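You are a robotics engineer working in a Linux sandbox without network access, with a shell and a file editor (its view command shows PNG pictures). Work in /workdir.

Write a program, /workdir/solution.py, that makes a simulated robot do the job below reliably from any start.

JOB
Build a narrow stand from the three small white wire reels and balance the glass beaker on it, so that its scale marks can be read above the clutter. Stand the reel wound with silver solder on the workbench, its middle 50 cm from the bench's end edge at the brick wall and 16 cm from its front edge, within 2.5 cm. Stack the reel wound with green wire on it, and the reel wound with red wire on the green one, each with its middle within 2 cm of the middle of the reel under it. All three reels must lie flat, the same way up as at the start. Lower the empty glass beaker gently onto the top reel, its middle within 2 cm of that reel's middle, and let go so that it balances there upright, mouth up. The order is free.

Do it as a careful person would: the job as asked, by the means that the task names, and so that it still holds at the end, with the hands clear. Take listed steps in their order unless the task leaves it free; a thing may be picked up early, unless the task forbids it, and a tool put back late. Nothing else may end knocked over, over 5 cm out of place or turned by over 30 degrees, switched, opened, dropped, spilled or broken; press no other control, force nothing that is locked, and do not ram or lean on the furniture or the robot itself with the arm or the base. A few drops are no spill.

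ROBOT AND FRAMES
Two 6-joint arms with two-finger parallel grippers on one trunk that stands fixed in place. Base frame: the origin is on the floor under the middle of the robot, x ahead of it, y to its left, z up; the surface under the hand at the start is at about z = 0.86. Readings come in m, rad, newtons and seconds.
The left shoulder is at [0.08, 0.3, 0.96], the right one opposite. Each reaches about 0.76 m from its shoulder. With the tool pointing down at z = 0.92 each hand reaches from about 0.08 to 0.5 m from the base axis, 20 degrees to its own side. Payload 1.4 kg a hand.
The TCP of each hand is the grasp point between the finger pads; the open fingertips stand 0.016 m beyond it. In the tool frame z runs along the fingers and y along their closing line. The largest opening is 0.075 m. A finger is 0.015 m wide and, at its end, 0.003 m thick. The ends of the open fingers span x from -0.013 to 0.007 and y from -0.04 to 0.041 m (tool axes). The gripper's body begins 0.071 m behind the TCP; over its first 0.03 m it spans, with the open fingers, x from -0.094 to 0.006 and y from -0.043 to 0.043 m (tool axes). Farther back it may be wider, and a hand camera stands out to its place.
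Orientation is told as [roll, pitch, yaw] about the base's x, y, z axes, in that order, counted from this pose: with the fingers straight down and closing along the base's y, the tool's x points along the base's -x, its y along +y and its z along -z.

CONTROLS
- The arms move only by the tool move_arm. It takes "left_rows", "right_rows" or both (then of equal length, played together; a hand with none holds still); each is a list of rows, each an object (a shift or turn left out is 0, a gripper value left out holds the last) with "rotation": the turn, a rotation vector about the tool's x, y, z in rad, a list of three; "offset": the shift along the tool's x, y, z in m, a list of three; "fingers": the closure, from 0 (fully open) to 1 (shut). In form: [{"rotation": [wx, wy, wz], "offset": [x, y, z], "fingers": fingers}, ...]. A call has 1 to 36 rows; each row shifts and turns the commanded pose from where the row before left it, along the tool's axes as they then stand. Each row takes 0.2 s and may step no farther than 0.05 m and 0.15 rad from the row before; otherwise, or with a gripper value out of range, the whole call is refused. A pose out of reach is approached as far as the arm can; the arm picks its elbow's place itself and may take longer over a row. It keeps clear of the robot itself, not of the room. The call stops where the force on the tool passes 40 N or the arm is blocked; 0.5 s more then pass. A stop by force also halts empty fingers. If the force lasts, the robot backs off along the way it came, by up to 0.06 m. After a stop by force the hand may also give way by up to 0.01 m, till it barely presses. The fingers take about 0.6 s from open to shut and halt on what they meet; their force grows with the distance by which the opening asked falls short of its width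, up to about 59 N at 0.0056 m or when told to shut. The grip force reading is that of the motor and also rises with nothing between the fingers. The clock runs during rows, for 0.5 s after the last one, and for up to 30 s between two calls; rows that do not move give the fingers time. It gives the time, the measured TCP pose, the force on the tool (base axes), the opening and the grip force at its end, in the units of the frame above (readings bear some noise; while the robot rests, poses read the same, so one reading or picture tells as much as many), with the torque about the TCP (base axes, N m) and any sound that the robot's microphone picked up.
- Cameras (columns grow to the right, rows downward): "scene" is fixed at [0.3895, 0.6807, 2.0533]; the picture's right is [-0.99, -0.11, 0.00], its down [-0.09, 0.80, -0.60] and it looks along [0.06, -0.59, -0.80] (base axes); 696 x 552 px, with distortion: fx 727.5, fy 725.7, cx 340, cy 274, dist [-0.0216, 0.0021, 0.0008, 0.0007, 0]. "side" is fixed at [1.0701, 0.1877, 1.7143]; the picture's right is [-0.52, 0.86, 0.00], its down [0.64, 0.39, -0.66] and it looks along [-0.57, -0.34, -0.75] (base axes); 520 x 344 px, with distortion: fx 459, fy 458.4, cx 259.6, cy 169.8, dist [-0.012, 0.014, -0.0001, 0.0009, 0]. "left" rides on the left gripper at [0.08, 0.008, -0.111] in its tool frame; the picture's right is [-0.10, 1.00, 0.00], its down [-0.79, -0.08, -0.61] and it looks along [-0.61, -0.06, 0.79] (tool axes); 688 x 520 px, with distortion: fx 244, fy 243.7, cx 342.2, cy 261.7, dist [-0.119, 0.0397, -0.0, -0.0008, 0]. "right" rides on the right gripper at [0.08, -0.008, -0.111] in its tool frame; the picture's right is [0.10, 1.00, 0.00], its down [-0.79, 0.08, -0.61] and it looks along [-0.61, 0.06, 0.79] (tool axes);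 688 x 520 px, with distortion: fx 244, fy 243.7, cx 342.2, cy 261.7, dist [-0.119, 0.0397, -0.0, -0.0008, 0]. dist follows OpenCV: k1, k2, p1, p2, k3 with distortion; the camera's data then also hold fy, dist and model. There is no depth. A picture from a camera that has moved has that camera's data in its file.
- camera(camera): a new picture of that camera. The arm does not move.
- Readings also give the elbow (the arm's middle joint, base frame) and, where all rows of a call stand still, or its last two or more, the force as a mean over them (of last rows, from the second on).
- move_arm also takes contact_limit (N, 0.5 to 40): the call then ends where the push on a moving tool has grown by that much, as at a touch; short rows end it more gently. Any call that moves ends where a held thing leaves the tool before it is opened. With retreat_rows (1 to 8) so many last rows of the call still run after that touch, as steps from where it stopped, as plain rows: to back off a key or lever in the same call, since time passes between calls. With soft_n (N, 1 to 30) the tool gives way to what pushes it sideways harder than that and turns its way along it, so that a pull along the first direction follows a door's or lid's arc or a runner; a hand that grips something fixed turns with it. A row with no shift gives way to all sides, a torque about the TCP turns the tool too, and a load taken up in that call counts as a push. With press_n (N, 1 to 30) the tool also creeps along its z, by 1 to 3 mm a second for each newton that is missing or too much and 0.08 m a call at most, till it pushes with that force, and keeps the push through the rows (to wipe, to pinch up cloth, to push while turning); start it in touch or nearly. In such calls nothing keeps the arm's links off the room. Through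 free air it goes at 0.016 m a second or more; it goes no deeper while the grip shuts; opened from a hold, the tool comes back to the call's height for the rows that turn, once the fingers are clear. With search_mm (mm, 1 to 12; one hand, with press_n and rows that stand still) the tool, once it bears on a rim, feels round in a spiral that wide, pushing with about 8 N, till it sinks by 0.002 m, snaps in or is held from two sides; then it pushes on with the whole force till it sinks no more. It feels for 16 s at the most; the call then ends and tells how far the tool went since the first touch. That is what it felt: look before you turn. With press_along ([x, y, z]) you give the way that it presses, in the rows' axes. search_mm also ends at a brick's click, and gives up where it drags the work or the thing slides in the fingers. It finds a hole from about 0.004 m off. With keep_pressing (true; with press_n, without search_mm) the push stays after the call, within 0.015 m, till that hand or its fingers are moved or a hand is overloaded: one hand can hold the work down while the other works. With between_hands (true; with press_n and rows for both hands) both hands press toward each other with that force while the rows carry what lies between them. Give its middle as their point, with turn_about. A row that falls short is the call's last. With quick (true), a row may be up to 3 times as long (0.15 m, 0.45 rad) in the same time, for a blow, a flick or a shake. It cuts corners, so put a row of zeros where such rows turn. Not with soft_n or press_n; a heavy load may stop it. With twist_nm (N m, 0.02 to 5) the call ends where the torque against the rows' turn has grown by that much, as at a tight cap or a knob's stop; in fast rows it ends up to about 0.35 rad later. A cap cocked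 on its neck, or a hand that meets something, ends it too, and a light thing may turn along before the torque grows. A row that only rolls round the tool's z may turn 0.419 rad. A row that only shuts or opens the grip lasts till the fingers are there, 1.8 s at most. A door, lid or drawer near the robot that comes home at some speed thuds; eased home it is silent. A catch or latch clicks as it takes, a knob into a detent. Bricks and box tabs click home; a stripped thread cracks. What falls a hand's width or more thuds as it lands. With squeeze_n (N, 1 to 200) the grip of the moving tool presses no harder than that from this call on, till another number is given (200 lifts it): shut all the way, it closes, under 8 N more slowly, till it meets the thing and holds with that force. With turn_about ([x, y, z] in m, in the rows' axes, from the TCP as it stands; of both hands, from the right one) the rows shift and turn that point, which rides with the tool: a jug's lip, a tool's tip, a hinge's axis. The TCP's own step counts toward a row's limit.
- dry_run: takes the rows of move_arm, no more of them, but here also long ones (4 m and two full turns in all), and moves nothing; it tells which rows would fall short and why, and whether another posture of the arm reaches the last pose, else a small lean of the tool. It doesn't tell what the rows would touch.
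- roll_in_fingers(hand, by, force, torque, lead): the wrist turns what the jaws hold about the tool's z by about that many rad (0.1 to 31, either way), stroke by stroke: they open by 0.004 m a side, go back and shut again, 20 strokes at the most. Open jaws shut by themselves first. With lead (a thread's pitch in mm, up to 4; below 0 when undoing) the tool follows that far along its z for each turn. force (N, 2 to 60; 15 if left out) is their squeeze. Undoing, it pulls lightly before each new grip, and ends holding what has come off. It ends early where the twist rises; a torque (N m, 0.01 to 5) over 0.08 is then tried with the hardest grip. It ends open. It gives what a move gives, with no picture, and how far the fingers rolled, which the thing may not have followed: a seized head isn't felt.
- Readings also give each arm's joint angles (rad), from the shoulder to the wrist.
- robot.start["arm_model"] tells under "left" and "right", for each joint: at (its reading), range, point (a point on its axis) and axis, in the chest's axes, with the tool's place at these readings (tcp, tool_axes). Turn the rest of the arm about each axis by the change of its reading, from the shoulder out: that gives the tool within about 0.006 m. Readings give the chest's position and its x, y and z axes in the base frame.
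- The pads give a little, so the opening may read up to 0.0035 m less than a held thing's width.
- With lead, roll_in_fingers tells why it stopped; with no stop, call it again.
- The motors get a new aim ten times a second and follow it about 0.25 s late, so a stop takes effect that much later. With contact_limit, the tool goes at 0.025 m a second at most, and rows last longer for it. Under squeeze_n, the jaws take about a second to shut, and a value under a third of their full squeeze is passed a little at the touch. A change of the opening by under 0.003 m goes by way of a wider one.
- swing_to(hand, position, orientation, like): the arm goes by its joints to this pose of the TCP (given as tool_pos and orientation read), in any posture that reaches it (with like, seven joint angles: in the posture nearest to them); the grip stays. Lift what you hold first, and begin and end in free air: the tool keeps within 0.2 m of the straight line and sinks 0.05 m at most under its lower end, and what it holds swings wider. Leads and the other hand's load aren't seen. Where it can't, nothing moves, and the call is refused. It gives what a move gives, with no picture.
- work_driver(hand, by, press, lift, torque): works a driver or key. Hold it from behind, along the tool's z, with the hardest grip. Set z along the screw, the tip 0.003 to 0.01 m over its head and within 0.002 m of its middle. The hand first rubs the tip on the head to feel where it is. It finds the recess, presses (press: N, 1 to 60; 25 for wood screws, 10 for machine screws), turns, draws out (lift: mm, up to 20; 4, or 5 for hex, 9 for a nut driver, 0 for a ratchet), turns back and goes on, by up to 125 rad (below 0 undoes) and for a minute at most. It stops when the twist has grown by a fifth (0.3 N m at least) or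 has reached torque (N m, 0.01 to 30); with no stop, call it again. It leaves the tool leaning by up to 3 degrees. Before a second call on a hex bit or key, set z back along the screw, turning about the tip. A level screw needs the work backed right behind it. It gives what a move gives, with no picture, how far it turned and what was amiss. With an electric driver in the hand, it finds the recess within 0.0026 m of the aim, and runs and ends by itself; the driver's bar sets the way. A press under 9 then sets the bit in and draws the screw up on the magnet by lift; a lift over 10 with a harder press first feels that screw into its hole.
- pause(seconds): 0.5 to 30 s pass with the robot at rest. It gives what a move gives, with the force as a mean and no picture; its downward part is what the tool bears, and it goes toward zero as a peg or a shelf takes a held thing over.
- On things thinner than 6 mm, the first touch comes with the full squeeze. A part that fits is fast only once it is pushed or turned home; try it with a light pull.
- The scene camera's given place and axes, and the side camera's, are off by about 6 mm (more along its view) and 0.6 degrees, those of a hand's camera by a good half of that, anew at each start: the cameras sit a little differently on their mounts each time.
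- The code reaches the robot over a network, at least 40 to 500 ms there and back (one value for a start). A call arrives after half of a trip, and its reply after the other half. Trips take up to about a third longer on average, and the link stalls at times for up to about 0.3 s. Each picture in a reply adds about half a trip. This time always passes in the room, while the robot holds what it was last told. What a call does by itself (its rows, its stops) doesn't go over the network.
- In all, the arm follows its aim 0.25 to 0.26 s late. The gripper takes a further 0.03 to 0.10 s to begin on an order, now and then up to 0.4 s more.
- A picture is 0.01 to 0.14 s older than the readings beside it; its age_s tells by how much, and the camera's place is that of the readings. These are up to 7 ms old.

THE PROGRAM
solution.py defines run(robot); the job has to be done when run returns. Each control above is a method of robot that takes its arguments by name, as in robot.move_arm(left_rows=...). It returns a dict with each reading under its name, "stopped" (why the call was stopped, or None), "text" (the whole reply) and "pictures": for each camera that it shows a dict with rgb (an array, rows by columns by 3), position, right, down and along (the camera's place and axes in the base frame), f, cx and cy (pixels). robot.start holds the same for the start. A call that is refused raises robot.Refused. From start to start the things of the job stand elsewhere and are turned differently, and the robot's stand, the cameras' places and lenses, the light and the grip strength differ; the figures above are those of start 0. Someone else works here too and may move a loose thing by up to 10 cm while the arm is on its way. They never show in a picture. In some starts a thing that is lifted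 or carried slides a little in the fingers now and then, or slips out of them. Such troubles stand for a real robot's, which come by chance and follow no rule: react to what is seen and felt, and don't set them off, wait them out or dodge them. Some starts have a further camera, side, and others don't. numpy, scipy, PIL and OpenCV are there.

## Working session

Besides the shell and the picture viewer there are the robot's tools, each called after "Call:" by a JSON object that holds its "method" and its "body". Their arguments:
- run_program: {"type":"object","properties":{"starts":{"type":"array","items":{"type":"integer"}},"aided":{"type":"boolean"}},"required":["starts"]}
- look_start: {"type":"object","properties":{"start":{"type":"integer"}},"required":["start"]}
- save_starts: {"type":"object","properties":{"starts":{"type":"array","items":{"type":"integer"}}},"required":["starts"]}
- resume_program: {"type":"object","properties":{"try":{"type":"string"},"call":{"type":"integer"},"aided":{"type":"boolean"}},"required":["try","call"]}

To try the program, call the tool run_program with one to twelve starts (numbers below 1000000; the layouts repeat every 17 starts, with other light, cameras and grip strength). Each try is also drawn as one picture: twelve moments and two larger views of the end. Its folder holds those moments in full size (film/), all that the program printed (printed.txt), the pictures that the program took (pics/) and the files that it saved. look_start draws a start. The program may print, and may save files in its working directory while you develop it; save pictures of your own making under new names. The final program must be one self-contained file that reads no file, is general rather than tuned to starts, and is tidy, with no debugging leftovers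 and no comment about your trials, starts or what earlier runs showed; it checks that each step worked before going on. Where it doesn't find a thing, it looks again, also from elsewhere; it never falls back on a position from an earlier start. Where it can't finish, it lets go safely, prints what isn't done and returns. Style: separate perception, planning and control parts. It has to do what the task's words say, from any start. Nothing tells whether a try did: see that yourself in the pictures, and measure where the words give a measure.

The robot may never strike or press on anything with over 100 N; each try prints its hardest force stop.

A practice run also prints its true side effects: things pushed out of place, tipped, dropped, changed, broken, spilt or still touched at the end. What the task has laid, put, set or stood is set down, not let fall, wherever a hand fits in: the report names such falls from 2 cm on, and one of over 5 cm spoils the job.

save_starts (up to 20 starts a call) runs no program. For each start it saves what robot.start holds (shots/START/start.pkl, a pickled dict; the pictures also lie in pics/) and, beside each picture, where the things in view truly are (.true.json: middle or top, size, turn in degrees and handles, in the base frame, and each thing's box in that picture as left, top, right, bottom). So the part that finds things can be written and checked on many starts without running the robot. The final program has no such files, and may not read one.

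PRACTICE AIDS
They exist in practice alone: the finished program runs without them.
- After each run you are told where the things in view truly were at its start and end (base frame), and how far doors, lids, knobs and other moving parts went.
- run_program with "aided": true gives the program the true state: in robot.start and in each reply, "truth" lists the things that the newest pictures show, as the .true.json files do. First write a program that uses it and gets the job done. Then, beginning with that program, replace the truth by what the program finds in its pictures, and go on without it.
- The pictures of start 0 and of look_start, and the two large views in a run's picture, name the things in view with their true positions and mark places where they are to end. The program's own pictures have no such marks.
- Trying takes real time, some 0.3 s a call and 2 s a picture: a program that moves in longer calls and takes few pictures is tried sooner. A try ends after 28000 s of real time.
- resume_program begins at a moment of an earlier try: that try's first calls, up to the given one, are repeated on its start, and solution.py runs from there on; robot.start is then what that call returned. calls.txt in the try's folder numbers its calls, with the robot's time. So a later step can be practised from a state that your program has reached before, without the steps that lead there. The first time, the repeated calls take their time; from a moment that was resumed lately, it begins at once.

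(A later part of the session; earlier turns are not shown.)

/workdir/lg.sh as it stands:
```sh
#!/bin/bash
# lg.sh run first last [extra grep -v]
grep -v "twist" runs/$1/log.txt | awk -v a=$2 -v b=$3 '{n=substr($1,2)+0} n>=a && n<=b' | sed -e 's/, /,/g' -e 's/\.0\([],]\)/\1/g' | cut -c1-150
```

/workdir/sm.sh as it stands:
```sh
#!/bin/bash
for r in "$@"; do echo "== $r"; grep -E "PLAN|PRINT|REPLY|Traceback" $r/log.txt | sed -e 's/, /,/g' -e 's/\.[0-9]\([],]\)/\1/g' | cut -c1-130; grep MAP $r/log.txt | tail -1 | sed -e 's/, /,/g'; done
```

Call:
{"method": "run_program", "body": {"starts": [100,101,102,103,104,105,106,107,108,109], "aided": true}}

```text
start 100: the program ran to its end; ended at 571 s after 447 calls; force stops 0; side effects: none; picture: runs/013_start100/film.png
truly, at the start (base frame, m): solder reel middle [0.635, -0.192, 0.874], turned -44.0 degrees; workbench right end top [0.63, -0.22, 0.86], turned -90.0 degrees; green wire reel middle [0.549, -0.172, 0.874], turned -57.0 degrees; red wire reel middle [0.571, 0.172, 0.874], turned 127.0 degrees; lab beaker middle [0.715, 0.225, 0.907], turned -147.0 degrees; vice jaw middle [0.395, -0.42, 0.93], slid to 0.0 (shut 0.0, open 0.08); vice screw bar middle [0.32, -0.42, 0.906], turned to 0.0 degrees (shut 0.0, open 200.0); parts scale tare button middle [0.729, -0.315, 0.879], slid to -0.0 (shut 0.0, open 0.002); control cable middle [0.767, 0.423, 0.863]; cell tester middle [0.765, -0.095, 0.871], turned -90.0 degrees; connector box middle [0.802, 0.341, 0.88], turned -85.0 degrees; hook down button middle [0.742, 0.52, 0.903], slid to -0.0 (shut 0.0, open 0.003); test button middle [0.785, -0.122, 0.884], slid to -0.0 (shut 0.0, open 0.003); copper wire coil middle [0.753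, 0.082, 0.862], turned 90.0 degrees; brass wire coil middle [0.73, 0.044, 0.862], turned 130.0 degrees; hook up button middle [0.742, 0.55, 0.903], slid to -0.0 (shut 0.0, open 0.003)
truly, at the end (base frame, m): solder reel middle [0.606, -0.048, 0.874], turned -22.0 degrees; workbench right end top [0.63, -0.22, 0.86], turned -90.0 degrees; green wire reel middle [0.608, -0.046, 0.902], turned -47.0 degrees; red wire reel middle [0.609, -0.047, 0.93], turned 100.0 degrees; lab beaker middle [0.612, -0.044, 0.991], turned -142.0 degrees; vice screw bar middle [0.32, -0.42, 0.906], turned to 0.0 degrees (shut 0.0, open 200.0); vice jaw middle [0.395, -0.42, 0.93], slid to 0.0 (shut 0.0, open 0.08)
truly, parts that move: vice jaw slides from 0 (shut) to 80 (open) mm: 0 at the start, 0 to 0 on the way, 0 at the end; vice screw bar turns from 0 (shut) to 200 (open) degrees: 0 at the start, 0 to 0 on the way, 0 at the end; parts scale tare button slides from 0 (shut) to 2 (open) mm: -0 at the start, -0 to -0 on the way, -0 at the end; hook down button slides from 0 (shut) to 3 (open) mm: -0 at the start, -0 to -0 on the way, -0 at the end; test button slides from 0 (shut) to 3 (open) mm: -0 at the start, -0 to -0 on the way, -0 at the end; hook up button slides from 0 (shut) to 3 (open) mm: -0 at the start, -0 to -0 on the way, -0 at the end; crane boom turns from 0 (shut) to 360 (open) degrees: -0 at the start, -0 to -0 on the way, -0 at the end; slewing gear turns from 0 (shut) to 360 (open) degrees: -0 at the start, -0 to -0 on the way, -0 at the end
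Looking again: the solder reel is no longer where it was.
Looking again: the red reel is not where it was put.
Looking again: the fingers did not line up with the beaker.
Done: the three reels are stacked and the beaker stands on them.
calls 447 time 570.3 cpu 76

start 101: the program ran to its end; ended at 380 s after 307 calls; force stops 0; side effects: none; picture: runs/013_start101/film.png
truly, at the start (base frame, m): solder reel middle [0.597, -0.324, 0.874], turned 170.0 degrees; workbench right end top [0.58, -0.32, 0.86], turned -90.0 degrees; green wire reel middle [0.494, -0.295, 0.874], turned -57.0 degrees; red wire reel middle [0.51, 0.088, 0.874], turned -3.0 degrees; lab beaker middle [0.535, 0.003, 0.907], turned -94.0 degrees; vice jaw middle [0.345, -0.52, 0.93], slid to 0.0 (shut 0.0, open 0.08); vice screw bar middle [0.27, -0.52, 0.906], turned to 0.0 degrees (shut 0.0, open 200.0); parts scale tare button middle [0.679, -0.415, 0.879], slid to -0.0 (shut 0.0, open 0.002); control cable middle [0.717, 0.323, 0.863]; cell tester middle [0.715, -0.195, 0.871], turned -90.0 degrees; test button middle [0.735, -0.222, 0.884], slid to -0.0 (shut 0.0, open 0.003); swing right button middle [0.692, 0.494, 0.903], slid to -0.0 (shut 0.0, open 0.003); speed dial middle [0.727, 0.425, 0.907], turned to -0.0 degrees (shut -60.0, open 60.0); crane controller middle [0.708, 0.472, 0.88], turned -90.0 degrees; brass wire coil middle [0.68, -0.056, 0.862], turned 130.0 degrees; parts scale middle [0.765, -0.36, 0.869], turned -90.0 degrees
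truly, at the end (base frame, m): solder reel middle [0.554, -0.147, 0.874], turned -162.0 degrees; workbench right end top [0.58, -0.32, 0.86], turned -90.0 degrees; green wire reel middle [0.556, -0.146, 0.902], turned -40.0 degrees; red wire reel middle [0.558, -0.148, 0.93], turned -27.0 degrees; lab beaker middle [0.56, -0.148, 0.991], turned -110.0 degrees; vice jaw middle [0.345, -0.52, 0.93], slid to 0.0 (shut 0.0, open 0.08); vice screw bar middle [0.27, -0.52, 0.906], turned to 0.0 degrees (shut 0.0, open 200.0); parts scale tare button middle [0.679, -0.415, 0.879], slid to -0.0 (shut 0.0, open 0.002); hook down button middle [0.692, 0.42, 0.903], slid to -0.0 (shut 0.0, open 0.003)
truly, parts that move: vice jaw slides from 0 (shut) to 80 (open) mm: 0 at the start, 0 to 0 on the way, 0 at the end; vice screw bar turns from 0 (shut) to 200 (open) degrees: 0 at the start, 0 to 0 on the way, 0 at the end; parts scale tare button slides from 0 (shut) to 2 (open) mm: -0 at the start, -0 to -0 on the way, -0 at the end; test button slides from 0 (shut) to 3 (open) mm: -0 at the start, -0 to -0 on the way, -0 at the end; swing right button slides from 0 (shut) to 3 (open) mm: -0 at the start, -0 to -0 on the way, -0 at the end; speed dial turns from -60 (shut) to 60 (open) degrees: -0 at the start, -0 to -0 on the way, -0 at the end; hoist line slides from -44 (shut) to 69 (open) mm: 0 at the start, 0 to 0 on the way, 0 at the end; crane hook turns from -100 (shut) to 100 (open) degrees: -0 at the start, -0 to -0 on the way, -0 at the end
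Looking again: the solder reel slid in the fingers.
Done: the three reels are stacked and the beaker stands on them.
calls 307 time 379.3 cpu 58

start 102: the program ran to its end; ended at 363 s after 300 calls; force stops 0; side effects: none; picture: runs/013_start102/film.png
truly, at the start (base frame, m): solder reel middle [0.589, -0.263, 0.874], turned 95.0 degrees; workbench right end top [0.58, -0.27, 0.86], turned -90.0 degrees; green wire reel middle [0.509, -0.265, 0.874], turned 23.0 degrees; red wire reel middle [0.53, 0.087, 0.874], turned 154.0 degrees; lab beaker middle [0.63, 0.143, 0.907], turned -177.0 degrees; vice jaw middle [0.345, -0.47, 0.93], slid to 0.0 (shut 0.0, open 0.08); vice screw bar middle [0.27, -0.47, 0.906], turned to 0.0 degrees (shut 0.0, open 200.0); parts scale tare button middle [0.679, -0.365, 0.879], slid to -0.0 (shut 0.0, open 0.002); control cable middle [0.717, 0.373, 0.863]; hook down button middle [0.692, 0.47, 0.903], slid to -0.0 (shut 0.0, open 0.003); cell tester middle [0.715, -0.145, 0.871], turned -90.0 degrees; connector box middle [0.752, 0.291, 0.88], turned -85.0 degrees; test button middle [0.735, -0.172, 0.884], slid to -0.0 (shut 0.0, open 0.003); hook up button middle [0.692, 0.5, 0.903], slid to -0.0 (shut 0.0, open 0.003); parts scale middle [0.765, -0.31, 0.869], turned -90.0 degrees; speed dial middle [0.727, 0.475, 0.907], turned to -0.0 degrees (shut -60.0, open 60.0)
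truly, at the end (base frame, m): solder reel middle [0.556, -0.104, 0.874], turned 111.0 degrees; workbench right end top [0.58, -0.27, 0.86], turned -90.0 degrees; green wire reel middle [0.558, -0.101, 0.902], turned 40.0 degrees; red wire reel middle [0.561, -0.104, 0.93], turned 135.0 degrees; lab beaker middle [0.559, -0.105, 0.991], turned 175.0 degrees; vice jaw middle [0.345, -0.47, 0.93], slid to 0.0 (shut 0.0, open 0.08); vice screw bar middle [0.27, -0.47, 0.906], turned to 0.0 degrees (shut 0.0, open 200.0); parts scale tare button middle [0.679, -0.365, 0.879], slid to -0.0 (shut 0.0, open 0.002)
truly, parts that move: vice jaw slides from 0 (shut) to 80 (open) mm: 0 at the start, 0 to 0 on the way, 0 at the end; vice screw bar turns from 0 (shut) to 200 (open) degrees: 0 at the start, 0 to 0 on the way, 0 at the end; parts scale tare button slides from 0 (shut) to 2 (open) mm: -0 at the start, -0 to -0 on the way, -0 at the end; hook down button slides from 0 (shut) to 3 (open) mm: -0 at the start, -0 to -0 on the way, -0 at the end; test button slides from 0 (shut) to 3 (open) mm: -0 at the start, -0 to -0 on the way, -0 at the end; hook up button slides from 0 (shut) to 3 (open) mm: -0 at the start, -0 to -0 on the way, -0 at the end; speed dial turns from -60 (shut) to 60 (open) degrees: -0 at the start, -0 to -0 on the way, -0 at the end; crane boom turns from 0 (shut) to 360 (open) degrees: -0 at the start, -0 to -0 on the way, -0 at the end
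Looking again: the red reel is not where it was put.
Done: the three reels are stacked and the beaker stands on them.
calls 300 time 362.4 cpu 52

start 103: the program ran to its end; ended at 435 s after 341 calls; force stops 0; side effects: none; picture: runs/013_start103/film.png
truly, at the start (base frame, m): solder reel middle [0.604, -0.218, 0.874], turned -95.0 degrees; workbench right end top [0.58, -0.27, 0.86], turned -90.0 degrees; green wire reel middle [0.53, -0.243, 0.874], turned -84.0 degrees; red wire reel middle [0.526, 0.168, 0.874], turned 162.0 degrees; lab beaker middle [0.498, 0.064, 0.907], turned 76.0 degrees; vice jaw middle [0.345, -0.47, 0.93], slid to 0.0 (shut 0.0, open 0.08); parts scale tare button middle [0.679, -0.365, 0.879], slid to -0.0 (shut 0.0, open 0.002); control cable middle [0.717, 0.373, 0.863]; hook down button middle [0.692, 0.47, 0.903], slid to -0.0 (shut 0.0, open 0.003); connector box middle [0.752, 0.291, 0.88], turned -85.0 degrees; hook up button middle [0.692, 0.5, 0.903], slid to -0.0 (shut 0.0, open 0.003); cell tester middle [0.715, -0.145, 0.871], turned -90.0 degrees; test button middle [0.735, -0.172, 0.884], slid to -0.0 (shut 0.0, open 0.003); parts scale middle [0.765, -0.31, 0.869], turned -90.0 degrees; speed dial middle [0.727, 0.475, 0.907], turned to -0.0 degrees (shut -60.0, open 60.0); solder coil middle [0.773, 0.295, 0.917], turned -118.0 degrees
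truly, at the end (base frame, m): solder reel middle [0.553, -0.095, 0.874], turned -108.0 degrees; workbench right end top [0.58, -0.27, 0.86], turned -90.0 degrees; green wire reel middle [0.554, -0.093, 0.902], turned -69.0 degrees; red wire reel middle [0.553, -0.096, 0.93], turned 135.0 degrees; lab beaker middle [0.551, -0.1, 0.991], turned 90.0 degrees; vice jaw middle [0.345, -0.47, 0.93], slid to 0.0 (shut 0.0, open 0.08); vice screw bar middle [0.27, -0.47, 0.906], turned to 0.0 degrees (shut 0.0, open 200.0); parts scale tare button middle [0.679, -0.365, 0.879], slid to -0.0 (shut 0.0, open 0.002)
truly, parts that move: vice jaw slides from 0 (shut) to 80 (open) mm: 0 at the start, 0 to 0 on the way, 0 at the end; parts scale tare button slides from 0 (shut) to 2 (open) mm: -0 at the start, -0 to -0 on the way, -0 at the end; hook down button slides from 0 (shut) to 3 (open) mm: -0 at the start, -0 to -0 on the way, -0 at the end; hook up button slides from 0 (shut) to 3 (open) mm: -0 at the start, -0 to -0 on the way, -0 at the end; test button slides from 0 (shut) to 3 (open) mm: -0 at the start, -0 to -0 on the way, -0 at the end; speed dial turns from -60 (shut) to 60 (open) degrees: -0 at the start, -0 to -0 on the way, -0 at the end; crane hook turns from -100 (shut) to 100 (open) degrees: -0 at the start, -0 to -0 on the way, -0 at the end; vice screw bar turns from 0 (shut) to 200 (open) degrees: 0 at the start, 0 to 0 on the way, 0 at the end
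Looking again: the solder reel is no longer where it was.
Done: the three reels are stacked and the beaker stands on them.
calls 341 time 434.3 cpu 68

start 104: the program ran to its end; ended at 465 s after 300 calls; force stops 0; side effects: none; picture: runs/013_start104/film.png
truly, at the start (base frame, m): solder reel middle [0.63, -0.232, 0.874], turned 174.0 degrees; workbench right end top [0.63, -0.27, 0.86], turned -90.0 degrees; green wire reel middle [0.539, -0.206, 0.874], turned 30.0 degrees; red wire reel middle [0.557, 0.089, 0.874], turned -121.0 degrees; lab beaker middle [0.658, 0.159, 0.907], turned -116.0 degrees; vice jaw middle [0.395, -0.47, 0.93], slid to 0.0 (shut 0.0, open 0.08); vice screw bar middle [0.32, -0.47, 0.906], turned to 0.0 degrees (shut 0.0, open 200.0); parts scale tare button middle [0.729, -0.365, 0.879], slid to -0.0 (shut 0.0, open 0.002); control cable middle [0.767, 0.373, 0.863]; hook down button middle [0.742, 0.47, 0.903], slid to -0.0 (shut 0.0, open 0.003); hook up button middle [0.742, 0.5, 0.903], slid to -0.0 (shut 0.0, open 0.003); cell tester middle [0.765, -0.145, 0.871], turned -90.0 degrees; connector box middle [0.802, 0.291, 0.88], turned -85.0 degrees; test button middle [0.785, -0.172, 0.884], slid to -0.0 (shut 0.0, open 0.003); parts scale middle [0.815, -0.31, 0.869], turned -90.0 degrees; speed dial middle [0.777, 0.475, 0.907], turned to -0.0 degrees (shut -60.0, open 60.0)
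truly, at the end (base frame, m): solder reel middle [0.606, -0.098, 0.874], turned -173.0 degrees; workbench right end top [0.63, -0.27, 0.86], turned -90.0 degrees; green wire reel middle [0.607, -0.097, 0.902], turned 39.0 degrees; red wire reel middle [0.609, -0.099, 0.93], turned -139.0 degrees; lab beaker middle [0.616, -0.099, 0.991], turned -144.0 degrees; vice screw bar middle [0.32, -0.47, 0.906], turned to 0.0 degrees (shut 0.0, open 200.0); vice jaw middle [0.395, -0.47, 0.93], slid to 0.0 (shut 0.0, open 0.08)
truly, parts that move: vice jaw slides from 0 (shut) to 80 (open) mm: 0 at the start, 0 to 0 on the way, 0 at the end; vice screw bar turns from 0 (shut) to 200 (open) degrees: 0 at the start, 0 to 0 on the way, 0 at the end; parts scale tare button slides from 0 (shut) to 2 (open) mm: -0 at the start, -0 to -0 on the way, -0 at the end; hook down button slides from 0 (shut) to 3 (open) mm: -0 at the start, -0 to -0 on the way, -0 at the end; hook up button slides from 0 (shut) to 3 (open) mm: -0 at the start, -0 to -0 on the way, -0 at the end; test button slides from 0 (shut) to 3 (open) mm: -0 at the start, -0 to -0 on the way, -0 at the end; speed dial turns from -60 (shut) to 60 (open) degrees: -0 at the start, -0 to -0 on the way, -0 at the end; hoist line slides from -44 (shut) to 69 (open) mm: 0 at the start, 0 to 0 on the way, 0 at the end
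Done: the three reels are stacked and the beaker stands on them.
calls 300 time 463.7 cpu 48

start 105: the program ran to its end; ended at 356 s after 285 calls; force stops 0; side effects: none; picture: runs/013_start105/film.png
truly, at the start (base frame, m): solder reel middle [0.594, -0.329, 0.874], turned 50.0 degrees; workbench right end top [0.58, -0.32, 0.86], turned -90.0 degrees; green wire reel middle [0.504, -0.323, 0.874], turned 135.0 degrees; red wire reel middle [0.526, 0.039, 0.874], turned -177.0 degrees; lab beaker middle [0.692, 0.07, 0.907], turned 163.0 degrees; vice jaw middle [0.345, -0.52, 0.93], slid to 0.0 (shut 0.0, open 0.08); vice screw bar middle [0.27, -0.52, 0.906], turned to 0.0 degrees (shut 0.0, open 200.0); parts scale tare button middle [0.679, -0.415, 0.879], slid to -0.0 (shut 0.0, open 0.002); hook down button middle [0.692, 0.42, 0.903], slid to -0.0 (shut 0.0, open 0.003); control cable middle [0.717, 0.323, 0.863]; hook up button middle [0.692, 0.45, 0.903], slid to -0.0 (shut 0.0, open 0.003); cell tester middle [0.715, -0.195, 0.871], turned -90.0 degrees; test button middle [0.735, -0.222, 0.884], slid to -0.0 (shut 0.0, open 0.003); speed dial middle [0.727, 0.425, 0.907], turned to -0.0 degrees (shut -60.0, open 60.0); swing right button middle [0.692, 0.494, 0.903], slid to -0.0 (shut 0.0, open 0.003); crane controller middle [0.708, 0.472, 0.88], turned -90.0 degrees
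truly, at the end (base frame, m): solder reel middle [0.557, -0.149, 0.874], turned 70.0 degrees; workbench right end top [0.58, -0.32, 0.86], turned -90.0 degrees; green wire reel middle [0.559, -0.146, 0.902], turned 169.0 degrees; red wire reel middle [0.561, -0.147, 0.93], turned 164.0 degrees; lab beaker middle [0.563, -0.149, 0.991], turned 131.0 degrees; vice jaw middle [0.345, -0.52, 0.93], slid to 0.0 (shut 0.0, open 0.08); vice screw bar middle [0.27, -0.52, 0.906], turned to 0.0 degrees (shut 0.0, open 200.0); parts scale tare button middle [0.679, -0.415, 0.879], slid to -0.0 (shut 0.0, open 0.002); hook down button middle [0.692, 0.42, 0.903], slid to -0.0 (shut 0.0, open 0.003); hook up button middle [0.692, 0.45, 0.903], slid to -0.0 (shut 0.0, open 0.003)
truly, parts that move: vice jaw slides from 0 (shut) to 80 (open) mm: 0 at the start, 0 to 0 on the way, 0 at the end; vice screw bar turns from 0 (shut) to 200 (open) degrees: 0 at the start, 0 to 0 on the way, 0 at the end; parts scale tare button slides from 0 (shut) to 2 (open) mm: -0 at the start, -0 to -0 on the way, -0 at the end; hook down button slides from 0 (shut) to 3 (open) mm: -0 at the start, -0 to -0 on the way, -0 at the end; hook up button slides from 0 (shut) to 3 (open) mm: -0 at the start, -0 to -0 on the way, -0 at the end; test button slides from 0 (shut) to 3 (open) mm: -0 at the start, -0 to -0 on the way, -0 at the end; speed dial turns from -60 (shut) to 60 (open) degrees: -0 at the start, -0 to -0 on the way, -0 at the end; swing right button slides from 0 (shut) to 3 (open) mm: -0 at the start, -0 to -0 on the way, -0 at the end
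Done: the three reels are stacked and the beaker stands on them.
calls 285 time 355.6 cpu 46

start 106: the program ran to its end; ended at 432 s after 292 calls; force stops 0; side effects: none; picture: runs/013_start106/film.png
truly, at the start (base frame, m): solder reel middle [0.639, -0.291, 0.874], turned 21.0 degrees; workbench right end top [0.63, -0.32, 0.86], turned -90.0 degrees; green wire reel middle [0.539, -0.293, 0.874], turned 129.0 degrees; red wire reel middle [0.541, 0.041, 0.874], turned 88.0 degrees; lab beaker middle [0.714, 0.115, 0.907], turned -60.0 degrees; vice jaw middle [0.395, -0.52, 0.93], slid to 0.0 (shut 0.0, open 0.08); vice screw bar middle [0.32, -0.52, 0.906], turned to 0.0 degrees (shut 0.0, open 200.0); parts scale tare button middle [0.729, -0.415, 0.879], slid to -0.0 (shut 0.0, open 0.002); hook down button middle [0.742, 0.42, 0.903], slid to -0.0 (shut 0.0, open 0.003); control cable middle [0.767, 0.323, 0.863]; hook up button middle [0.742, 0.45, 0.903], slid to -0.0 (shut 0.0, open 0.003); cell tester middle [0.765, -0.195, 0.871], turned -90.0 degrees; test button middle [0.785, -0.222, 0.884], slid to -0.0 (shut 0.0, open 0.003); swing right button middle [0.742, 0.494, 0.903], slid to -0.0 (shut 0.0, open 0.003); crane controller middle [0.758, 0.472, 0.88], turned -90.0 degrees; speed dial middle [0.777, 0.425, 0.907], turned to -0.0 degrees (shut -60.0, open 60.0)
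truly, at the end (base frame, m): solder reel middle [0.601, -0.151, 0.874], turned 51.0 degrees; workbench right end top [0.63, -0.32, 0.86], turned -90.0 degrees; green wire reel middle [0.598, -0.153, 0.902], turned 142.0 degrees; red wire reel middle [0.598, -0.156, 0.93], turned 67.0 degrees; lab beaker middle [0.6, -0.155, 0.991], turned -92.0 degrees; vice screw bar middle [0.32, -0.52, 0.906], turned to 0.0 degrees (shut 0.0, open 200.0); vice jaw middle [0.395, -0.52, 0.93], slid to 0.0 (shut 0.0, open 0.08)
truly, parts that move: vice jaw slides from 0 (shut) to 80 (open) mm: 0 at the start, 0 to 0 on the way, 0 at the end; vice screw bar turns from 0 (shut) to 200 (open) degrees: 0 at the start, 0 to 0 on the way, 0 at the end; parts scale tare button slides from 0 (shut) to 2 (open) mm: -0 at the start, -0 to -0 on the way, -0 at the end; hook down button slides from 0 (shut) to 3 (open) mm: -0 at the start, -0 to -0 on the way, -0 at the end; hook up button slides from 0 (shut) to 3 (open) mm: -0 at the start, -0 to -0 on the way, -0 at the end; test button slides from 0 (shut) to 3 (open) mm: -0 at the start, -0 to -0 on the way, -0 at the end; swing right button slides from 0 (shut) to 3 (open) mm: -0 at the start, -0 to -0 on the way, -0 at the end; speed dial turns from -60 (shut) to 60 (open) degrees: -0 at the start, -0 to -0 on the way, -0 at the end
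Done: the three reels are stacked and the beaker stands on them.
calls 292 time 430.1 cpu 51

start 107: the program ran to its end; ended at 313 s after 246 calls; force stops 0; side effects: none; picture: runs/013_start107/film.png
truly, at the start (base frame, m): solder reel middle [0.596, -0.225, 0.874], turned -131.0 degrees; workbench right end top [0.58, -0.27, 0.86], turned -90.0 degrees; green wire reel middle [0.497, -0.247, 0.874], turned -37.0 degrees; red wire reel middle [0.477, 0.05, 0.874], turned 83.0 degrees; lab beaker middle [0.54, 0.159, 0.907], turned -62.0 degrees; vice jaw middle [0.345, -0.47, 0.93], slid to 0.0 (shut 0.0, open 0.08); vice screw bar middle [0.27, -0.47, 0.906], turned to 0.0 degrees (shut 0.0, open 200.0); parts scale tare button middle [0.679, -0.365, 0.879], slid to -0.0 (shut 0.0, open 0.002); control cable middle [0.717, 0.373, 0.863]; hook down button middle [0.692, 0.47, 0.903], slid to -0.0 (shut 0.0, open 0.003); connector box middle [0.752, 0.291, 0.88], turned -85.0 degrees; cell tester middle [0.715, -0.145, 0.871], turned -90.0 degrees; hook up button middle [0.692, 0.5, 0.903], slid to -0.0 (shut 0.0, open 0.003); test button middle [0.735, -0.172, 0.884], slid to -0.0 (shut 0.0, open 0.003); parts scale middle [0.765, -0.31, 0.869], turned -90.0 degrees; speed dial middle [0.727, 0.475, 0.907], turned to -0.0 degrees (shut -60.0, open 60.0)
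truly, at the end (base frame, m): solder reel middle [0.558, -0.101, 0.874], turned -117.0 degrees; workbench right end top [0.58, -0.27, 0.86], turned -90.0 degrees; green wire reel middle [0.559, -0.099, 0.902], turned -32.0 degrees; red wire reel middle [0.559, -0.099, 0.93], turned 64.0 degrees; lab beaker middle [0.565, -0.098, 0.991], turned -83.0 degrees; vice jaw middle [0.345, -0.47, 0.93], slid to 0.0 (shut 0.0, open 0.08); vice screw bar middle [0.27, -0.47, 0.906], turned to 0.0 degrees (shut 0.0, open 200.0); parts scale tare button middle [0.679, -0.365, 0.879], slid to -0.0 (shut 0.0, open 0.002)
truly, parts that move: vice jaw slides from 0 (shut) to 80 (open) mm: 0 at the start, 0 to 0 on the way, 0 at the end; vice screw bar turns from 0 (shut) to 200 (open) degrees: 0 at the start, 0 to 0 on the way, 0 at the end; parts scale tare button slides from 0 (shut) to 2 (open) mm: -0 at the start, -0 to -0 on the way, -0 at the end; hook down button slides from 0 (shut) to 3 (open) mm: -0 at the start, -0 to -0 on the way, -0 at the end; hook up button slides from 0 (shut) to 3 (open) mm: -0 at the start, -0 to -0 on the way, -0 at the end; test button slides from 0 (shut) to 3 (open) mm: -0 at the start, -0 to -0 on the way, -0 at the end; speed dial turns from -60 (shut) to 60 (open) degrees: -0 at the start, -0 to -0 on the way, -0 at the end; crane hook turns from -100 (shut) to 100 (open) degrees: -0 at the start, -0 to -0 on the way, -0 at the end
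Looking again: the green reel is no longer where it was.
Done: the three reels are stacked and the beaker stands on them.
calls 246 time 312.2 cpu 50

start 108: the program ran to its end; ended at 987 s after 707 calls; force stops 0; side effects: beaker tipped; beaker was dropped, not set down; picture: runs/013_start108/film.png
truly, at the start (base frame, m): solder reel middle [0.638, -0.201, 0.874], turned -11.0 degrees; workbench right end top [0.63, -0.22, 0.86], turned -90.0 degrees; green wire reel middle [0.548, -0.217, 0.874], turned -44.0 degrees; red wire reel middle [0.548, 0.112, 0.874], turned -172.0 degrees; lab beaker middle [0.598, 0.256, 0.907], turned -145.0 degrees; vice jaw middle [0.395, -0.42, 0.93], slid to 0.0 (shut 0.0, open 0.08); vice screw bar middle [0.32, -0.42, 0.906], turned to 0.0 degrees (shut 0.0, open 200.0); parts scale tare button middle [0.729, -0.315, 0.879], slid to -0.0 (shut 0.0, open 0.002); control cable middle [0.767, 0.423, 0.863]; cell tester middle [0.765, -0.095, 0.871], turned -90.0 degrees; connector box middle [0.802, 0.341, 0.88], turned -85.0 degrees; hook down button middle [0.742, 0.52, 0.903], slid to -0.0 (shut 0.0, open 0.003); test button middle [0.785, -0.122, 0.884], slid to -0.0 (shut 0.0, open 0.003); copper wire coil middle [0.753, 0.082, 0.862], turned 90.0 degrees; brass wire coil middle [0.73, 0.044, 0.862], turned 130.0 degrees; hook up button middle [0.742, 0.55, 0.903], slid to -0.0 (shut 0.0, open 0.003)
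truly, at the end (base frame, m): solder reel middle [0.605, -0.043, 0.874], turned 26.0 degrees; workbench right end top [0.63, -0.22, 0.86], turned -90.0 degrees; green wire reel middle [0.605, -0.045, 0.902], turned -16.0 degrees; red wire reel middle [0.601, -0.047, 0.93], turned 160.0 degrees; lab beaker middle [0.682, 0.012, 0.893], turned -141.0 degrees; vice screw bar middle [0.32, -0.42, 0.906], turned to 0.0 degrees (shut 0.0, open 200.0); vice jaw middle [0.395, -0.42, 0.93], slid to 0.0 (shut 0.0, open 0.08)
truly, parts that move: vice jaw slides from 0 (shut) to 80 (open) mm: 0 at the start, 0 to 0 on the way, 0 at the end; vice screw bar turns from 0 (shut) to 200 (open) degrees: 0 at the start, 0 to 0 on the way, 0 at the end; parts scale tare button slides from 0 (shut) to 2 (open) mm: -0 at the start, -0 to -0 on the way, -0 at the end; hook down button slides from 0 (shut) to 3 (open) mm: -0 at the start, -0 to -0 on the way, -0 at the end; test button slides from 0 (shut) to 3 (open) mm: -0 at the start, -0 to -0 on the way, -0 at the end; hook up button slides from 0 (shut) to 3 (open) mm: -0 at the start, -0 to -0 on the way, -0 at the end; hoist line slides from -44 (shut) to 69 (open) mm: 0 at the start, 0 to 0 on the way, 0 at the end; crane hook turns from -100 (shut) to 100 (open) degrees: -0 at the start, -0 to -0 on the way, -0 at the end
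Looking again: the red reel is no longer where it was.
Looking again: the right hand did not get where it was sent.
Looking again: the right hand did not get where it was sent.
Looking again: the red reel is not where it was put.
Looking again: the red reel is not where it was put.
Looking again: the right hand did not get where it was sent.
Looking again: the red reel is not where it was put.
Looking again: the left arm was stopped (stopped in row 6 (left hand): the held thing left the tool; the commanded pose is now the measured one).
Stopped: the beaker was not found standing on the bench. Not in place: beaker.
calls 707 time 986.7 cpu 135

start 109: the program ran to its end; ended at 325 s after 219 calls; force stops 0; side effects: none; picture: runs/013_start109/film.png
truly, at the start (base frame, m): solder reel middle [0.558, -0.314, 0.874], turned 177.0 degrees; workbench right end top [0.53, -0.32, 0.86], turned -90.0 degrees; green wire reel middle [0.446, -0.304, 0.874], turned 42.0 degrees; red wire reel middle [0.436, 0.065, 0.874], turned 111.0 degrees; lab beaker middle [0.548, -0.001, 0.907], turned -35.0 degrees; vice screw bar middle [0.22, -0.52, 0.906], turned to 0.0 degrees (shut 0.0, open 200.0); vice jaw middle [0.295, -0.52, 0.93], slid to 0.0 (shut 0.0, open 0.08); control cable middle [0.667, 0.323, 0.863]; hook down button middle [0.642, 0.42, 0.903], slid to -0.0 (shut 0.0, open 0.003); hook up button middle [0.642, 0.45, 0.903], slid to -0.0 (shut 0.0, open 0.003); speed dial middle [0.677, 0.425, 0.907], turned to -0.0 degrees (shut -60.0, open 60.0); connector box middle [0.702, 0.241, 0.88], turned -85.0 degrees; crane controller middle [0.658, 0.472, 0.88], turned -90.0 degrees; swing right button middle [0.642, 0.494, 0.903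], slid to -0.0 (shut 0.0, open 0.003); solder coil middle [0.723, 0.245, 0.917], turned -118.0 degrees; swing left button middle [0.642, 0.524, 0.903], slid to -0.0 (shut 0.0, open 0.003)
truly, at the end (base frame, m): solder reel middle [0.501, -0.158, 0.874], turned -165.0 degrees; workbench right end top [0.53, -0.32, 0.86], turned -90.0 degrees; green wire reel middle [0.502, -0.156, 0.902], turned 59.0 degrees; red wire reel middle [0.503, -0.156, 0.93], turned 83.0 degrees; lab beaker middle [0.503, -0.158, 0.991], turned -35.0 degrees; vice jaw middle [0.295, -0.52, 0.93], slid to 0.0 (shut 0.0, open 0.08); vice screw bar middle [0.22, -0.52, 0.906], turned to 0.0 degrees (shut 0.0, open 200.0); parts scale tare button middle [0.629, -0.415, 0.879], slid to -0.0 (shut 0.0, open 0.002); hook down button middle [0.642, 0.42, 0.903], slid to -0.0 (shut 0.0, open 0.003); hook up button middle [0.642, 0.45, 0.903], slid to -0.0 (shut 0.0, open 0.003); control cable middle [0.667, 0.323, 0.863]; swing right button middle [0.642, 0.494, 0.903], slid to -0.0 (shut 0.0, open 0.003); speed dial middle [0.677, 0.425, 0.907], turned to -0.0 degrees (shut -60.0, open 60.0); cell tester middle [0.665, -0.195, 0.871], turned -90.0 degrees; test button middle [0.685, -0.222, 0.884], slid to -0.0 (shut 0.0, open 0.003); crane controller middle [0.658, 0.472, 0.88], turned -90.0 degrees
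truly, parts that move: vice screw bar turns from 0 (shut) to 200 (open) degrees: 0 at the start, 0 to 0 on the way, 0 at the end; vice jaw slides from 0 (shut) to 80 (open) mm: 0 at the start, 0 to 0 on the way, 0 at the end; hook down button slides from 0 (shut) to 3 (open) mm: -0 at the start, -0 to -0 on the way, -0 at the end; hook up button slides from 0 (shut) to 3 (open) mm: -0 at the start, -0 to -0 on the way, -0 at the end; speed dial turns from -60 (shut) to 60 (open) degrees: -0 at the start, -0 to -0 on the way, -0 at the end; swing right button slides from 0 (shut) to 3 (open) mm: -0 at the start, -0 to -0 on the way, -0 at the end; swing left button slides from 0 (shut) to 3 (open) mm: -0 at the start, -0 to -0 on the way, -0 at the end; parts scale tare button slides from 0 (shut) to 2 (open) mm: -0 at the start, -0 to -0 on the way, -0 at the end
Done: the three reels are stacked and the beaker stands on them.
calls 219 time 323.5 cpu 42
```

```bash
cd /workdir; ./sm.sh runs/013_start108 runs/013_start100 runs/013_start102
```

```text
== runs/013_start108
[27 48] PLAN solder reel right 46.0 [-30,0] [649,-201,860] [610,-48,860] 0.43
[68 109] PLAN solder reel right 46.0 [0,0] [599,-64,860] [610,-48,860] 0.08
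[103 154] PLAN green reel right 46.0 [-15,0] [559,-218,860] [614,-44,888] 1.07
[159 226] PLAN red reel right 46.0 [0,0] [556,110,860] [614,-45,916] 2.34
[173 250] PRINT Looking again: the red reel is no longer where it was.
[179 261] PLAN red reel left 46.0 [30,0] [550,162,860] [530,42,860] 0.54
[227 331] PLAN red reel right 46.0 [0,0] [531,49,860] [614,-45,916] 1.27
[282 400] PRINT Looking again: the right hand did not get where it was sent.
[290 414] PLAN red reel right 46.0 [-30,0] [531,51,860] [614,-45,916] 1.56
[318 454] PRINT Looking again: the right hand did not get where it was sent.
[326 467] PLAN red reel right 46.0 [0,0] [550,46,860] [614,-45,916] 1.15
[384 537] PLAN beaker left 68.0 [0,0] [605,254,860] [610,-48,944] 0.86
[451 622] PRINT Looking again: the red reel is not where it was put.
[459 637] PLAN beaker left 68.0 [0,0] [602,72,860] [610,-48,944] 0.68
[516 708] PRINT Looking again: the red reel is not where it was put.
[524 723] PLAN beaker right 63.0 [-15,0] [599,74,860] [610,-48,944] 0.72
[560 770] PRINT Looking again: the right hand did not get where it was sent.
[568 784] PLAN beaker left 68.0 [-30,0] [602,75,860] [610,-48,944] 0.94
[634 868] PRINT Looking again: the red reel is not where it was put.
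[642 882] PLAN beaker left 68.0 [30,0] [595,78,860] [610,-48,944] 0.96
[669 918] REPLY stopped in row 6 (left hand): the held thing left the tool; the commanded pose is now the measured one ["left join
[672 923] PRINT Looking again: the left arm was stopped (stopped in row 6 (left hand): the held thing left the tool; the commanded
[706 983] PRINT Stopped: the beaker was not found standing on the bench. Not in place: beaker.
[642 882] MAP 3 [('bea',[8.7,-2.9]),('red',[9.7,-1.2]),('gre',[8.0,-1.0]),('sol',[7.0,-0.3])] off [[-5.4,-9.4,7.8],[-7.8,17.8,17.6]] miss [5.1,1.9,4.0] true [[0.0,-1.0],[-4.0,-3.0]]
== runs/013_start100
[31 55] PLAN solder reel right 46.0 [0,0] [644,-196,860] [608,-51,860] 0.27
[41 75] PRINT Looking again: the solder reel is no longer where it was.
[47 85] PLAN solder reel right 46.0 [-15,0] [644,-118,860] [608,-51,860] 0.21
[91 139] PLAN green reel right 46.0 [0,0] [557,-176,860] [614,-52,888] 0.88
[147 206] PLAN red reel left 40.0 [0,0] [578,166,860] [538,46,860] 0.23
[193 264] PLAN red reel right 46.0 [0,0] [540,47,860] [616,-51,916] 1.20
[257 339] PLAN beaker left 68.0 [0,0] [719,219,860] [616,-51,944] 0.98
[335 432] PRINT Looking again: the red reel is not where it was put.
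[344 447] PLAN beaker left 68.0 [0,0] [657,56,860] [616,-51,944] 0.69
[370 478] PRINT Looking again: the fingers did not line up with the beaker.
[376 489] PLAN beaker left 68.0 [-30,0] [657,56,860] [616,-51,944] 0.94
[447 570] PRINT Done: the three reels are stacked and the beaker stands on them.
[447 570] MAP 4 [('bea',[11.4,-7.1]),('red',[9.8,-4.7]),('gre',[8.1,-3.9]),('sol',[6.2,-3.2])] off [[-0.9,2.6,-3.2],[-2.5,13.1,10.2]] miss [3.5,4.1,3.3,4.6] true [[2.0,2.0],[1.0,-1.0],[3.0,3.0]]
== runs/013_start102
[28 48] PLAN solder reel right 33.0 [0,0] [595,-261,860] [558,-96,860] 0.24
[82 112] PLAN green reel right 40.0 [0,0] [515,-263,860] [564,-103,888] 0.88
[134 170] PLAN red reel right 46.0 [0,0] [538,87,860] [564,-100,916] 0.99
[184 226] PLAN beaker left 68.0 [0,0] [636,142,860] [565,-102,944] 0.83
[239 291] PRINT Looking again: the red reel is not where it was put.
[249 306] PLAN beaker right 58.0 [-15,0] [555,20,860] [565,-102,944] 0.64
[300 362] PRINT Done: the three reels are stacked and the beaker stands on them.
[300 362] MAP 4 [('bea',[5.3,2.9]),('red',[5.8,1.6]),('gre',[5.2,1.4]),('sol',[6.1,1.9])] off [[1.3,-3.0,-7.7],[-11.1,9.7,15.7]] miss [7.1,2.8,4.5,2.5] true [[2.0,3.0],[3.0,-3.0],[-2.0,-1.0]]
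```

```bash
cd /workdir; ./lg.sh 013_start108 252 283 | cut -c1-135; echo; ./lg.sh 013_start108 300 316| cut -c1-135
```

```text
[252 363]   mv r 1 [526.4,69.6,903.1] lead [5.4,8.3,66.8] [2,-2.2,0.3] F [-3.4,-3,-1.6] w 51.1
[253 364]   mv r 1 [526.9,69.7,904.3] lead [5.1,8.1,65.6] [1.8,-1.9,0.3] F [-3.1,-3.3,-2.1] w 51.1
[254 365]   mv r 1 [527,69.7,904.5] lead [4.8,7.8,65.4] [1.5,-1.7,0.3] F [0.3,-0.2,-1] w 51.1
[255 366]   mv r 1 [526.6,68.7,903.5] lead [4.8,8.6,66.4] [1.6,-1.8,0.4] F [-8.1,-6.1,-2.8] w 51.1
[256 368]   mv r 1 [526.1,69.4,903.9] lead [5.4,8.6,66] [1.6,-1.8,0.4] F [-3.5,-3.3,-2] w 51.1
[257 368]    fit red m0.85 d [0,0,0] ax [-0.1,0.2] err [3.2,16.8,17.1] z 8.0 tilt 0 F
[257 368]    fit red m0.86 d [0.1,0.1,-0.2] ax [0.1,0.5] err [3.3,16.8,17] z 8.0 tilt 0 H
[258 370]   mv r 4 [527.7,71.3,965.6] lead [3.4,6.5,68.3] [1.6,-1.7,0.2] F [-2.6,-1.8,-3.5] w 51.1
[259 371]   mv r 1 [527.5,70.4,965.2] lead [2.6,5.5,68.7] [1.7,-1.8,0.1] F [1.4,0.6,-0.8] w 51.1
[260 372]   mv r 1 [526.9,68.9,962.8] lead [2.3,6.1,71.1] [1.9,-2.1,-0] F [5.9,5.2,1.6] w 51.1
[261 374]   mv r 1 [526.5,69.9,963] lead [2.5,5.6,70.9] [2.1,-2.4,-0.1] F [5.8,4.5,0.9] w 51.1
[262 375]   mv r 1 [525.7,68.9,963] lead [3.4,6.2,70.9] [2.1,-2.5,-0.2] F [5.6,3.5,1] w 51.1
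[263 376]   mv r 1 [526,69.7,962.8] lead [4.1,5.9,71.1] [1.9,-2.4,-0.1] F [6.5,5.5,1.3] w 51.1
[263 376] >put_back
[264 377]   mv r 1 [526,69.6,962.7] lead [4.7,5.8,71.2] [1.6,-2.3,0] F [3.1,1.5,-1.5] w 51.1
[265 378]   mv r 1 [526.4,69.4,965.2] lead [5,5.8,68.7] [1.5,-2,0.2] F [-1.8,-1.9,-2.5] w 51.1
[266 379]   mv r 1 [527.5,69.8,972.4] lead [4.1,5.5,61.5] [1.1,-1.4,0.1] F [1,0.4,-0.2] w 51.1
[267 380]   mv r 1 [526.8,68.9,973.5] lead [4,6,60.4] [0.9,-1.1,0.2] F [-5.5,-4.1,-3] w 51.1
[268 382]   mv r 1 [526,69.1,975.1] lead [4.6,6.3,58.8] [1,-1.1,0.2] F [-4.5,-5.6,-1.8] w 51.1
[269 383]   mv r 4 [527.1,69.7,915.8] lead [4.2,6.1,54.1] [0.8,-0.8,0.3] F [0.9,1,2.3] w 51.1
[270 385]   mv r 1 [526.1,68.7,912.2] lead [4.7,6.8,56.8] [0.9,-1.2,0] F [-2.1,-2.4,-0.1] w 51.1
[270 385] >touch_down
[271 386]   mv r 1 [526.1,69.8,911.5] lead [4.7,5.7,53.2] [0.7,-1,0] F [-0.5,-0.4,1.4] w 51.1
[272 387]   mv r 1 [526.8,69,908.2] lead [4,5.4,54] [0.6,-0.9,0.1] F [4.7,4.2,1.2] w 51.1
[273 388]   mv r 1 [524.6,67.2,901] lead [5.5,6.9,58.7] [1,-1.4,0.3] F [-10.4,-7.8,-2.3] w 51.1
[274 389]   mv r 1 [526.8,70.4,899.9] lead [4.8,5.2,53.6] [0.9,-1.1,0.2] F [1.4,1.7,1.1] w 51.1
[275 390]   mv r 1 [526,69.4,895.2] lead [4.9,4.5,55.8] [0.7,-0.9,0.1] F [1.5,0.1,1] w 51.1
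[276 392]   mv r 1 [527,69.7,895.1] lead [4,3.5,52.6] [0.5,-0.6,0.1] F [1,2.2,0.6] w 51.1
[277 393]   mv r 1 [527.3,69.8,895] lead [2.8,2.4,50.2] [0.2,-0.2,0.1] F [3.4,3.3,2.5] w 51.1
[278 394]   mv r 1 [527.2,69.5,895.3] lead [2.9,2.7,56.7] [0.2,-0.2,0.1] F [-2.2,-1.1,-0.2] w 51.1
[278 394] >withdraw
[279 396]   mv r 3 [525.6,68,895.6] lead [4.5,4.2,56.4] [0.7,-0.9,0.1] F [1.6,1.1,1] w 75.0
[280 397]   mv r 2 [520.9,63.6,913.8] lead [5.3,5.5,71.8] [1.5,-1.9,0.1] F [0.1,-0.2,-2.7] w 75.0
[281 399]   mv r 1 [523.8,65.8,920.8] lead [3.2,4.6,64.8] [1.3,-1.7,0.1] F [5.6,4.5,0.9] w 75.0
[282 400]   mv r 3 [504.5,52.5,972.9] lead [0.7,1.5,62.7] [1,-1.3,0.7] F [4.4,3.1,1.1] w 75.0
[282 400] PRINT Looking again: the right hand did not get where it was sent.
[282 400] >inspect_stack
[283 402]   mv r 3 [503.5,53.3,1043.4] lead [1.7,0.7,57.4] [1,-0.9,0] F [6.5,6.5,3.5] w 75.0

[300 430]    fit red m0.95 d [0.5,0.7,0.1] ax [-0.3,-0.1] err [3.8,12.7,15.3] z 0.0 tilt 0 
[300 430] >take
[301 432]   mv r 1 [525.2,64.6,893.9] lead [5.6,4.3,54.9] [0.6,-0.8,-0] F [-2.5,-3.5,-0.1] w 51.5
[302 432]    fit red m0.90 d [0.4,-2.1,0.2] ax [-0.2,0.1] err [4.1,12.6,15.5] z 0.0 tilt 0 
[302 432] >convey
[303 434]   mv r 1 [524.3,64.5,908.6] lead [5.9,6.5,59.9] [1.1,-1.6,-0.4] F [-9.5,-9.1,-1.4] w 51.5
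[304 434]    fit red m0.86 d [0,0,0] ax [0.1,0.4] err [2.8,13.8,15.3] z 15.0 tilt 0 F
[304 434]    fit red m0.86 d [0.1,0,0] ax [-0,0.4] err [2.9,13.9,15.4] z 15.0 tilt 0 H
[305 438]   mv r 9 [544.2,67.2,896.5] lead [6.2,5.4,71.9] [1.9,-2.1,0.4] F [-0.1,0,-2.6] w 51.5
[306 439]   mv r 1 [546.1,65.7,897.4] lead [6,5.3,71] [1.6,-2.3,0.5] F [5.4,3.8,0.3] w 51.5
[307 440]   mv r 1 [546,65.4,897.5] lead [6,5.5,70.9] [1.4,-2.2,0.3] F [6.6,5.6,-0.6] w 51.5
[308 441]   mv r 1 [545.8,65.5,897.4] lead [6.1,5.7,71] [1.3,-2.2,0.2] F [5.9,4.5,-0.3] w 51.5
[309 442]   mv r 1 [545.3,64.8,897.2] lead [6.7,6.5,71.2] [1.2,-2.3,0] F [-1.6,-0.4,-1.7] w 51.5
[310 443]   mv r 1 [545.2,65.1,897.3] lead [7.5,7,71.1] [1.3,-2.3,-0.2] F [-1,-0.9,-1.6] w 51.5
[310 443] >put_back
[310 443] >touch_down
[311 444]   mv r 1 [551.9,70.4,897.7] lead [0.8,1.7,52.1] [-0.3,-0.2,-0.3] F [6.1,3.9,2.3] w 51.5
[312 446]   mv r 1 [547.7,67.5,896.8] lead [-1.7,-0.7,50.5] [-0.9,0.7,-0.3] F [5.3,4.5,1.8] w 51.5
[313 447]   mv r 1 [546,65.5,896.1] lead [-2.5,-1.1,48.7] [-1,1.2,-0.2] F [2.6,2.5,0.5] w 51.5
[314 448]   mv r 1 [543.1,63.7,895.8] lead [0.4,0.7,57.3] [-0.3,0.3,-0.2] F [-0.6,-1.1,-1.2] w 51.5
[314 448] >withdraw
[315 450]   mv r 3 [539.2,63.3,895] lead [4.3,1.1,58.1] [-0.1,-0.7,-0.4] F [3.4,2.2,0.5] w 75.0
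[316 451]   mv r 2 [532.2,57.2,911.5] lead [7.3,4.2,73.5] [1.3,-2.3,-0.2] F [-1,-0.3,-2.2] w 75.0
```

```bash
cd /workdir; ./lg.sh 013_start108 654 672 | cut -c1-135; grep REPLY runs/013_start108/log.txt
```

```text
[654 900]   mv l 1 [534.8,68.3,940] lead [3.4,-1.9,10.1] [-1,-1.3,0.2] F [-0.6,-0.1,-3.4] w 75.0
[655 900]    fit bea m0.60 d [1.1,1.3,1] ax [-0.7,0.1] err [3.4,-5.2,11.5] z 0.0 tilt 0 
[656 902]   mv l 2 [560.5,70.8,956.3] lead [2.3,-0.4,-5.1] [0.5,0.6,-0.3] F [-4,2.6,0.2] w 75.0
[657 903]   mv l 1 [559.7,72.4,939.8] lead [2.4,-0.5,-3.9] [0.5,0.6,-0.2] F [-2.6,0.9,0] w 75.0
[658 903]    fit bea m0.62 d [-1,1.9,-0.6] ax [0.4,-0.2] err [1.7,-3.2,10.3] z 0.0 tilt 0 
[659 905]   mv l 2 [589,77.8,941.6] lead [2.2,-0.9,-5.2] [0.5,0.8,-0.2] F [-4.7,2.6,0] w 75.0
[660 905]    fit bea m0.65 d [0.1,1.4,-1.5] ax [-1.8,-0.3] err [2.2,-1.9,8.9] z 0.0 tilt 0 
[660 905] >take
[661 907]   mv l 1 [589,78.2,941.7] lead [2.2,-1.3,-5.3] [0.2,0.3,-0.3] F [-3.3,0.6,0.5] w 68.0
[662 907]    fit bea m0.59 d [0.5,-1.7,0.1] ax [-0.5,0.1] err [-0.6,-3,9] z 0.0 tilt 0 
[662 907] >convey
[663 909]   mv l 2 [587.6,79.6,943.3] lead [2.8,-0.8,13.1] [-0.7,-1.2,0.1] F [0.9,-0.9,-3.2] w 68.0
[664 910]   mv l 1 [586.4,80.4,954] lead [4.8,-1,20.2] [-1.3,-2.4,0.4] F [-0.6,0.4,-3.2] w 68.0
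[665 911]   mv l 1 [587.5,79.8,960.4] lead [5.7,-0.7,21] [-1.4,-3,0.6] F [1,-0.6,-2.9] w 68.0
[666 911]    fit bea m0.38 d [0,0,0] ax [-0.2,0] err [-0.2,-2.2,11.1] z 17.0 tilt 0 F
[666 911]    fit bea m0.63 d [-0.1,-0,-1.2] ax [-0.1,0.1] err [-0.3,-2.2,9.8] z 17.0 tilt 0 H
[667 914]   mv l 7 [590.7,78.4,965.9] lead [3.7,-0.1,17.6] [-0.8,-2.9,-0.3] F [6.6,-3.2,-3.2] w 68.0
[668 914]    fit bea m0.60 d [-0,0,-0] ax [-0.4,1.2] err [0.6,-1.8,15.2] z 17.0 tilt 3 F
[668 914]    fit bea m0.64 d [0.4,-0.2,0.3] ax [-1.3,1.9] err [1,-2,15.5] z 17.0 tilt 3 H
[669 918] REPLY stopped in row 6 (left hand): the held thing left the tool; the commanded pose is now the measured one ["left joints al
[669 918] >put_back
[669 918] >withdraw
[670 920]   mv l 3 [590.8,78.7,1055.4] lead [0.2,0.1,0.8] [-0.1,-0.2,-0] F [1.3,-0.7,0.4] w 74.7
[671 922]   mv l 4 [540.8,100,1048.2] lead [-0.6,-0,8] [-0.5,-1.1,-0] F [4.5,-1.5,1.6] w 74.7
[672 923]   mv l 3 [536.5,101.1,1097.5] lead [-1.6,0.7,10.9] [-0.5,-1,-0.1] F [-1.9,0.7,-3.8] w 74.7
[672 923] PRINT Looking again: the left arm was stopped (stopped in row 6 (left hand): the held thing left the tool; the commanded pose
[672 923] >inspect_stack
[669 918] REPLY stopped in row 6 (left hand): the held thing left the tool; the commanded pose is now the measured one ["left joints allow a turn about the tool's z of: [2.094, -2.094]", 'stopped in row 6 (left hand): the held thing left the tool; the commanded pose is now the measured one']
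```

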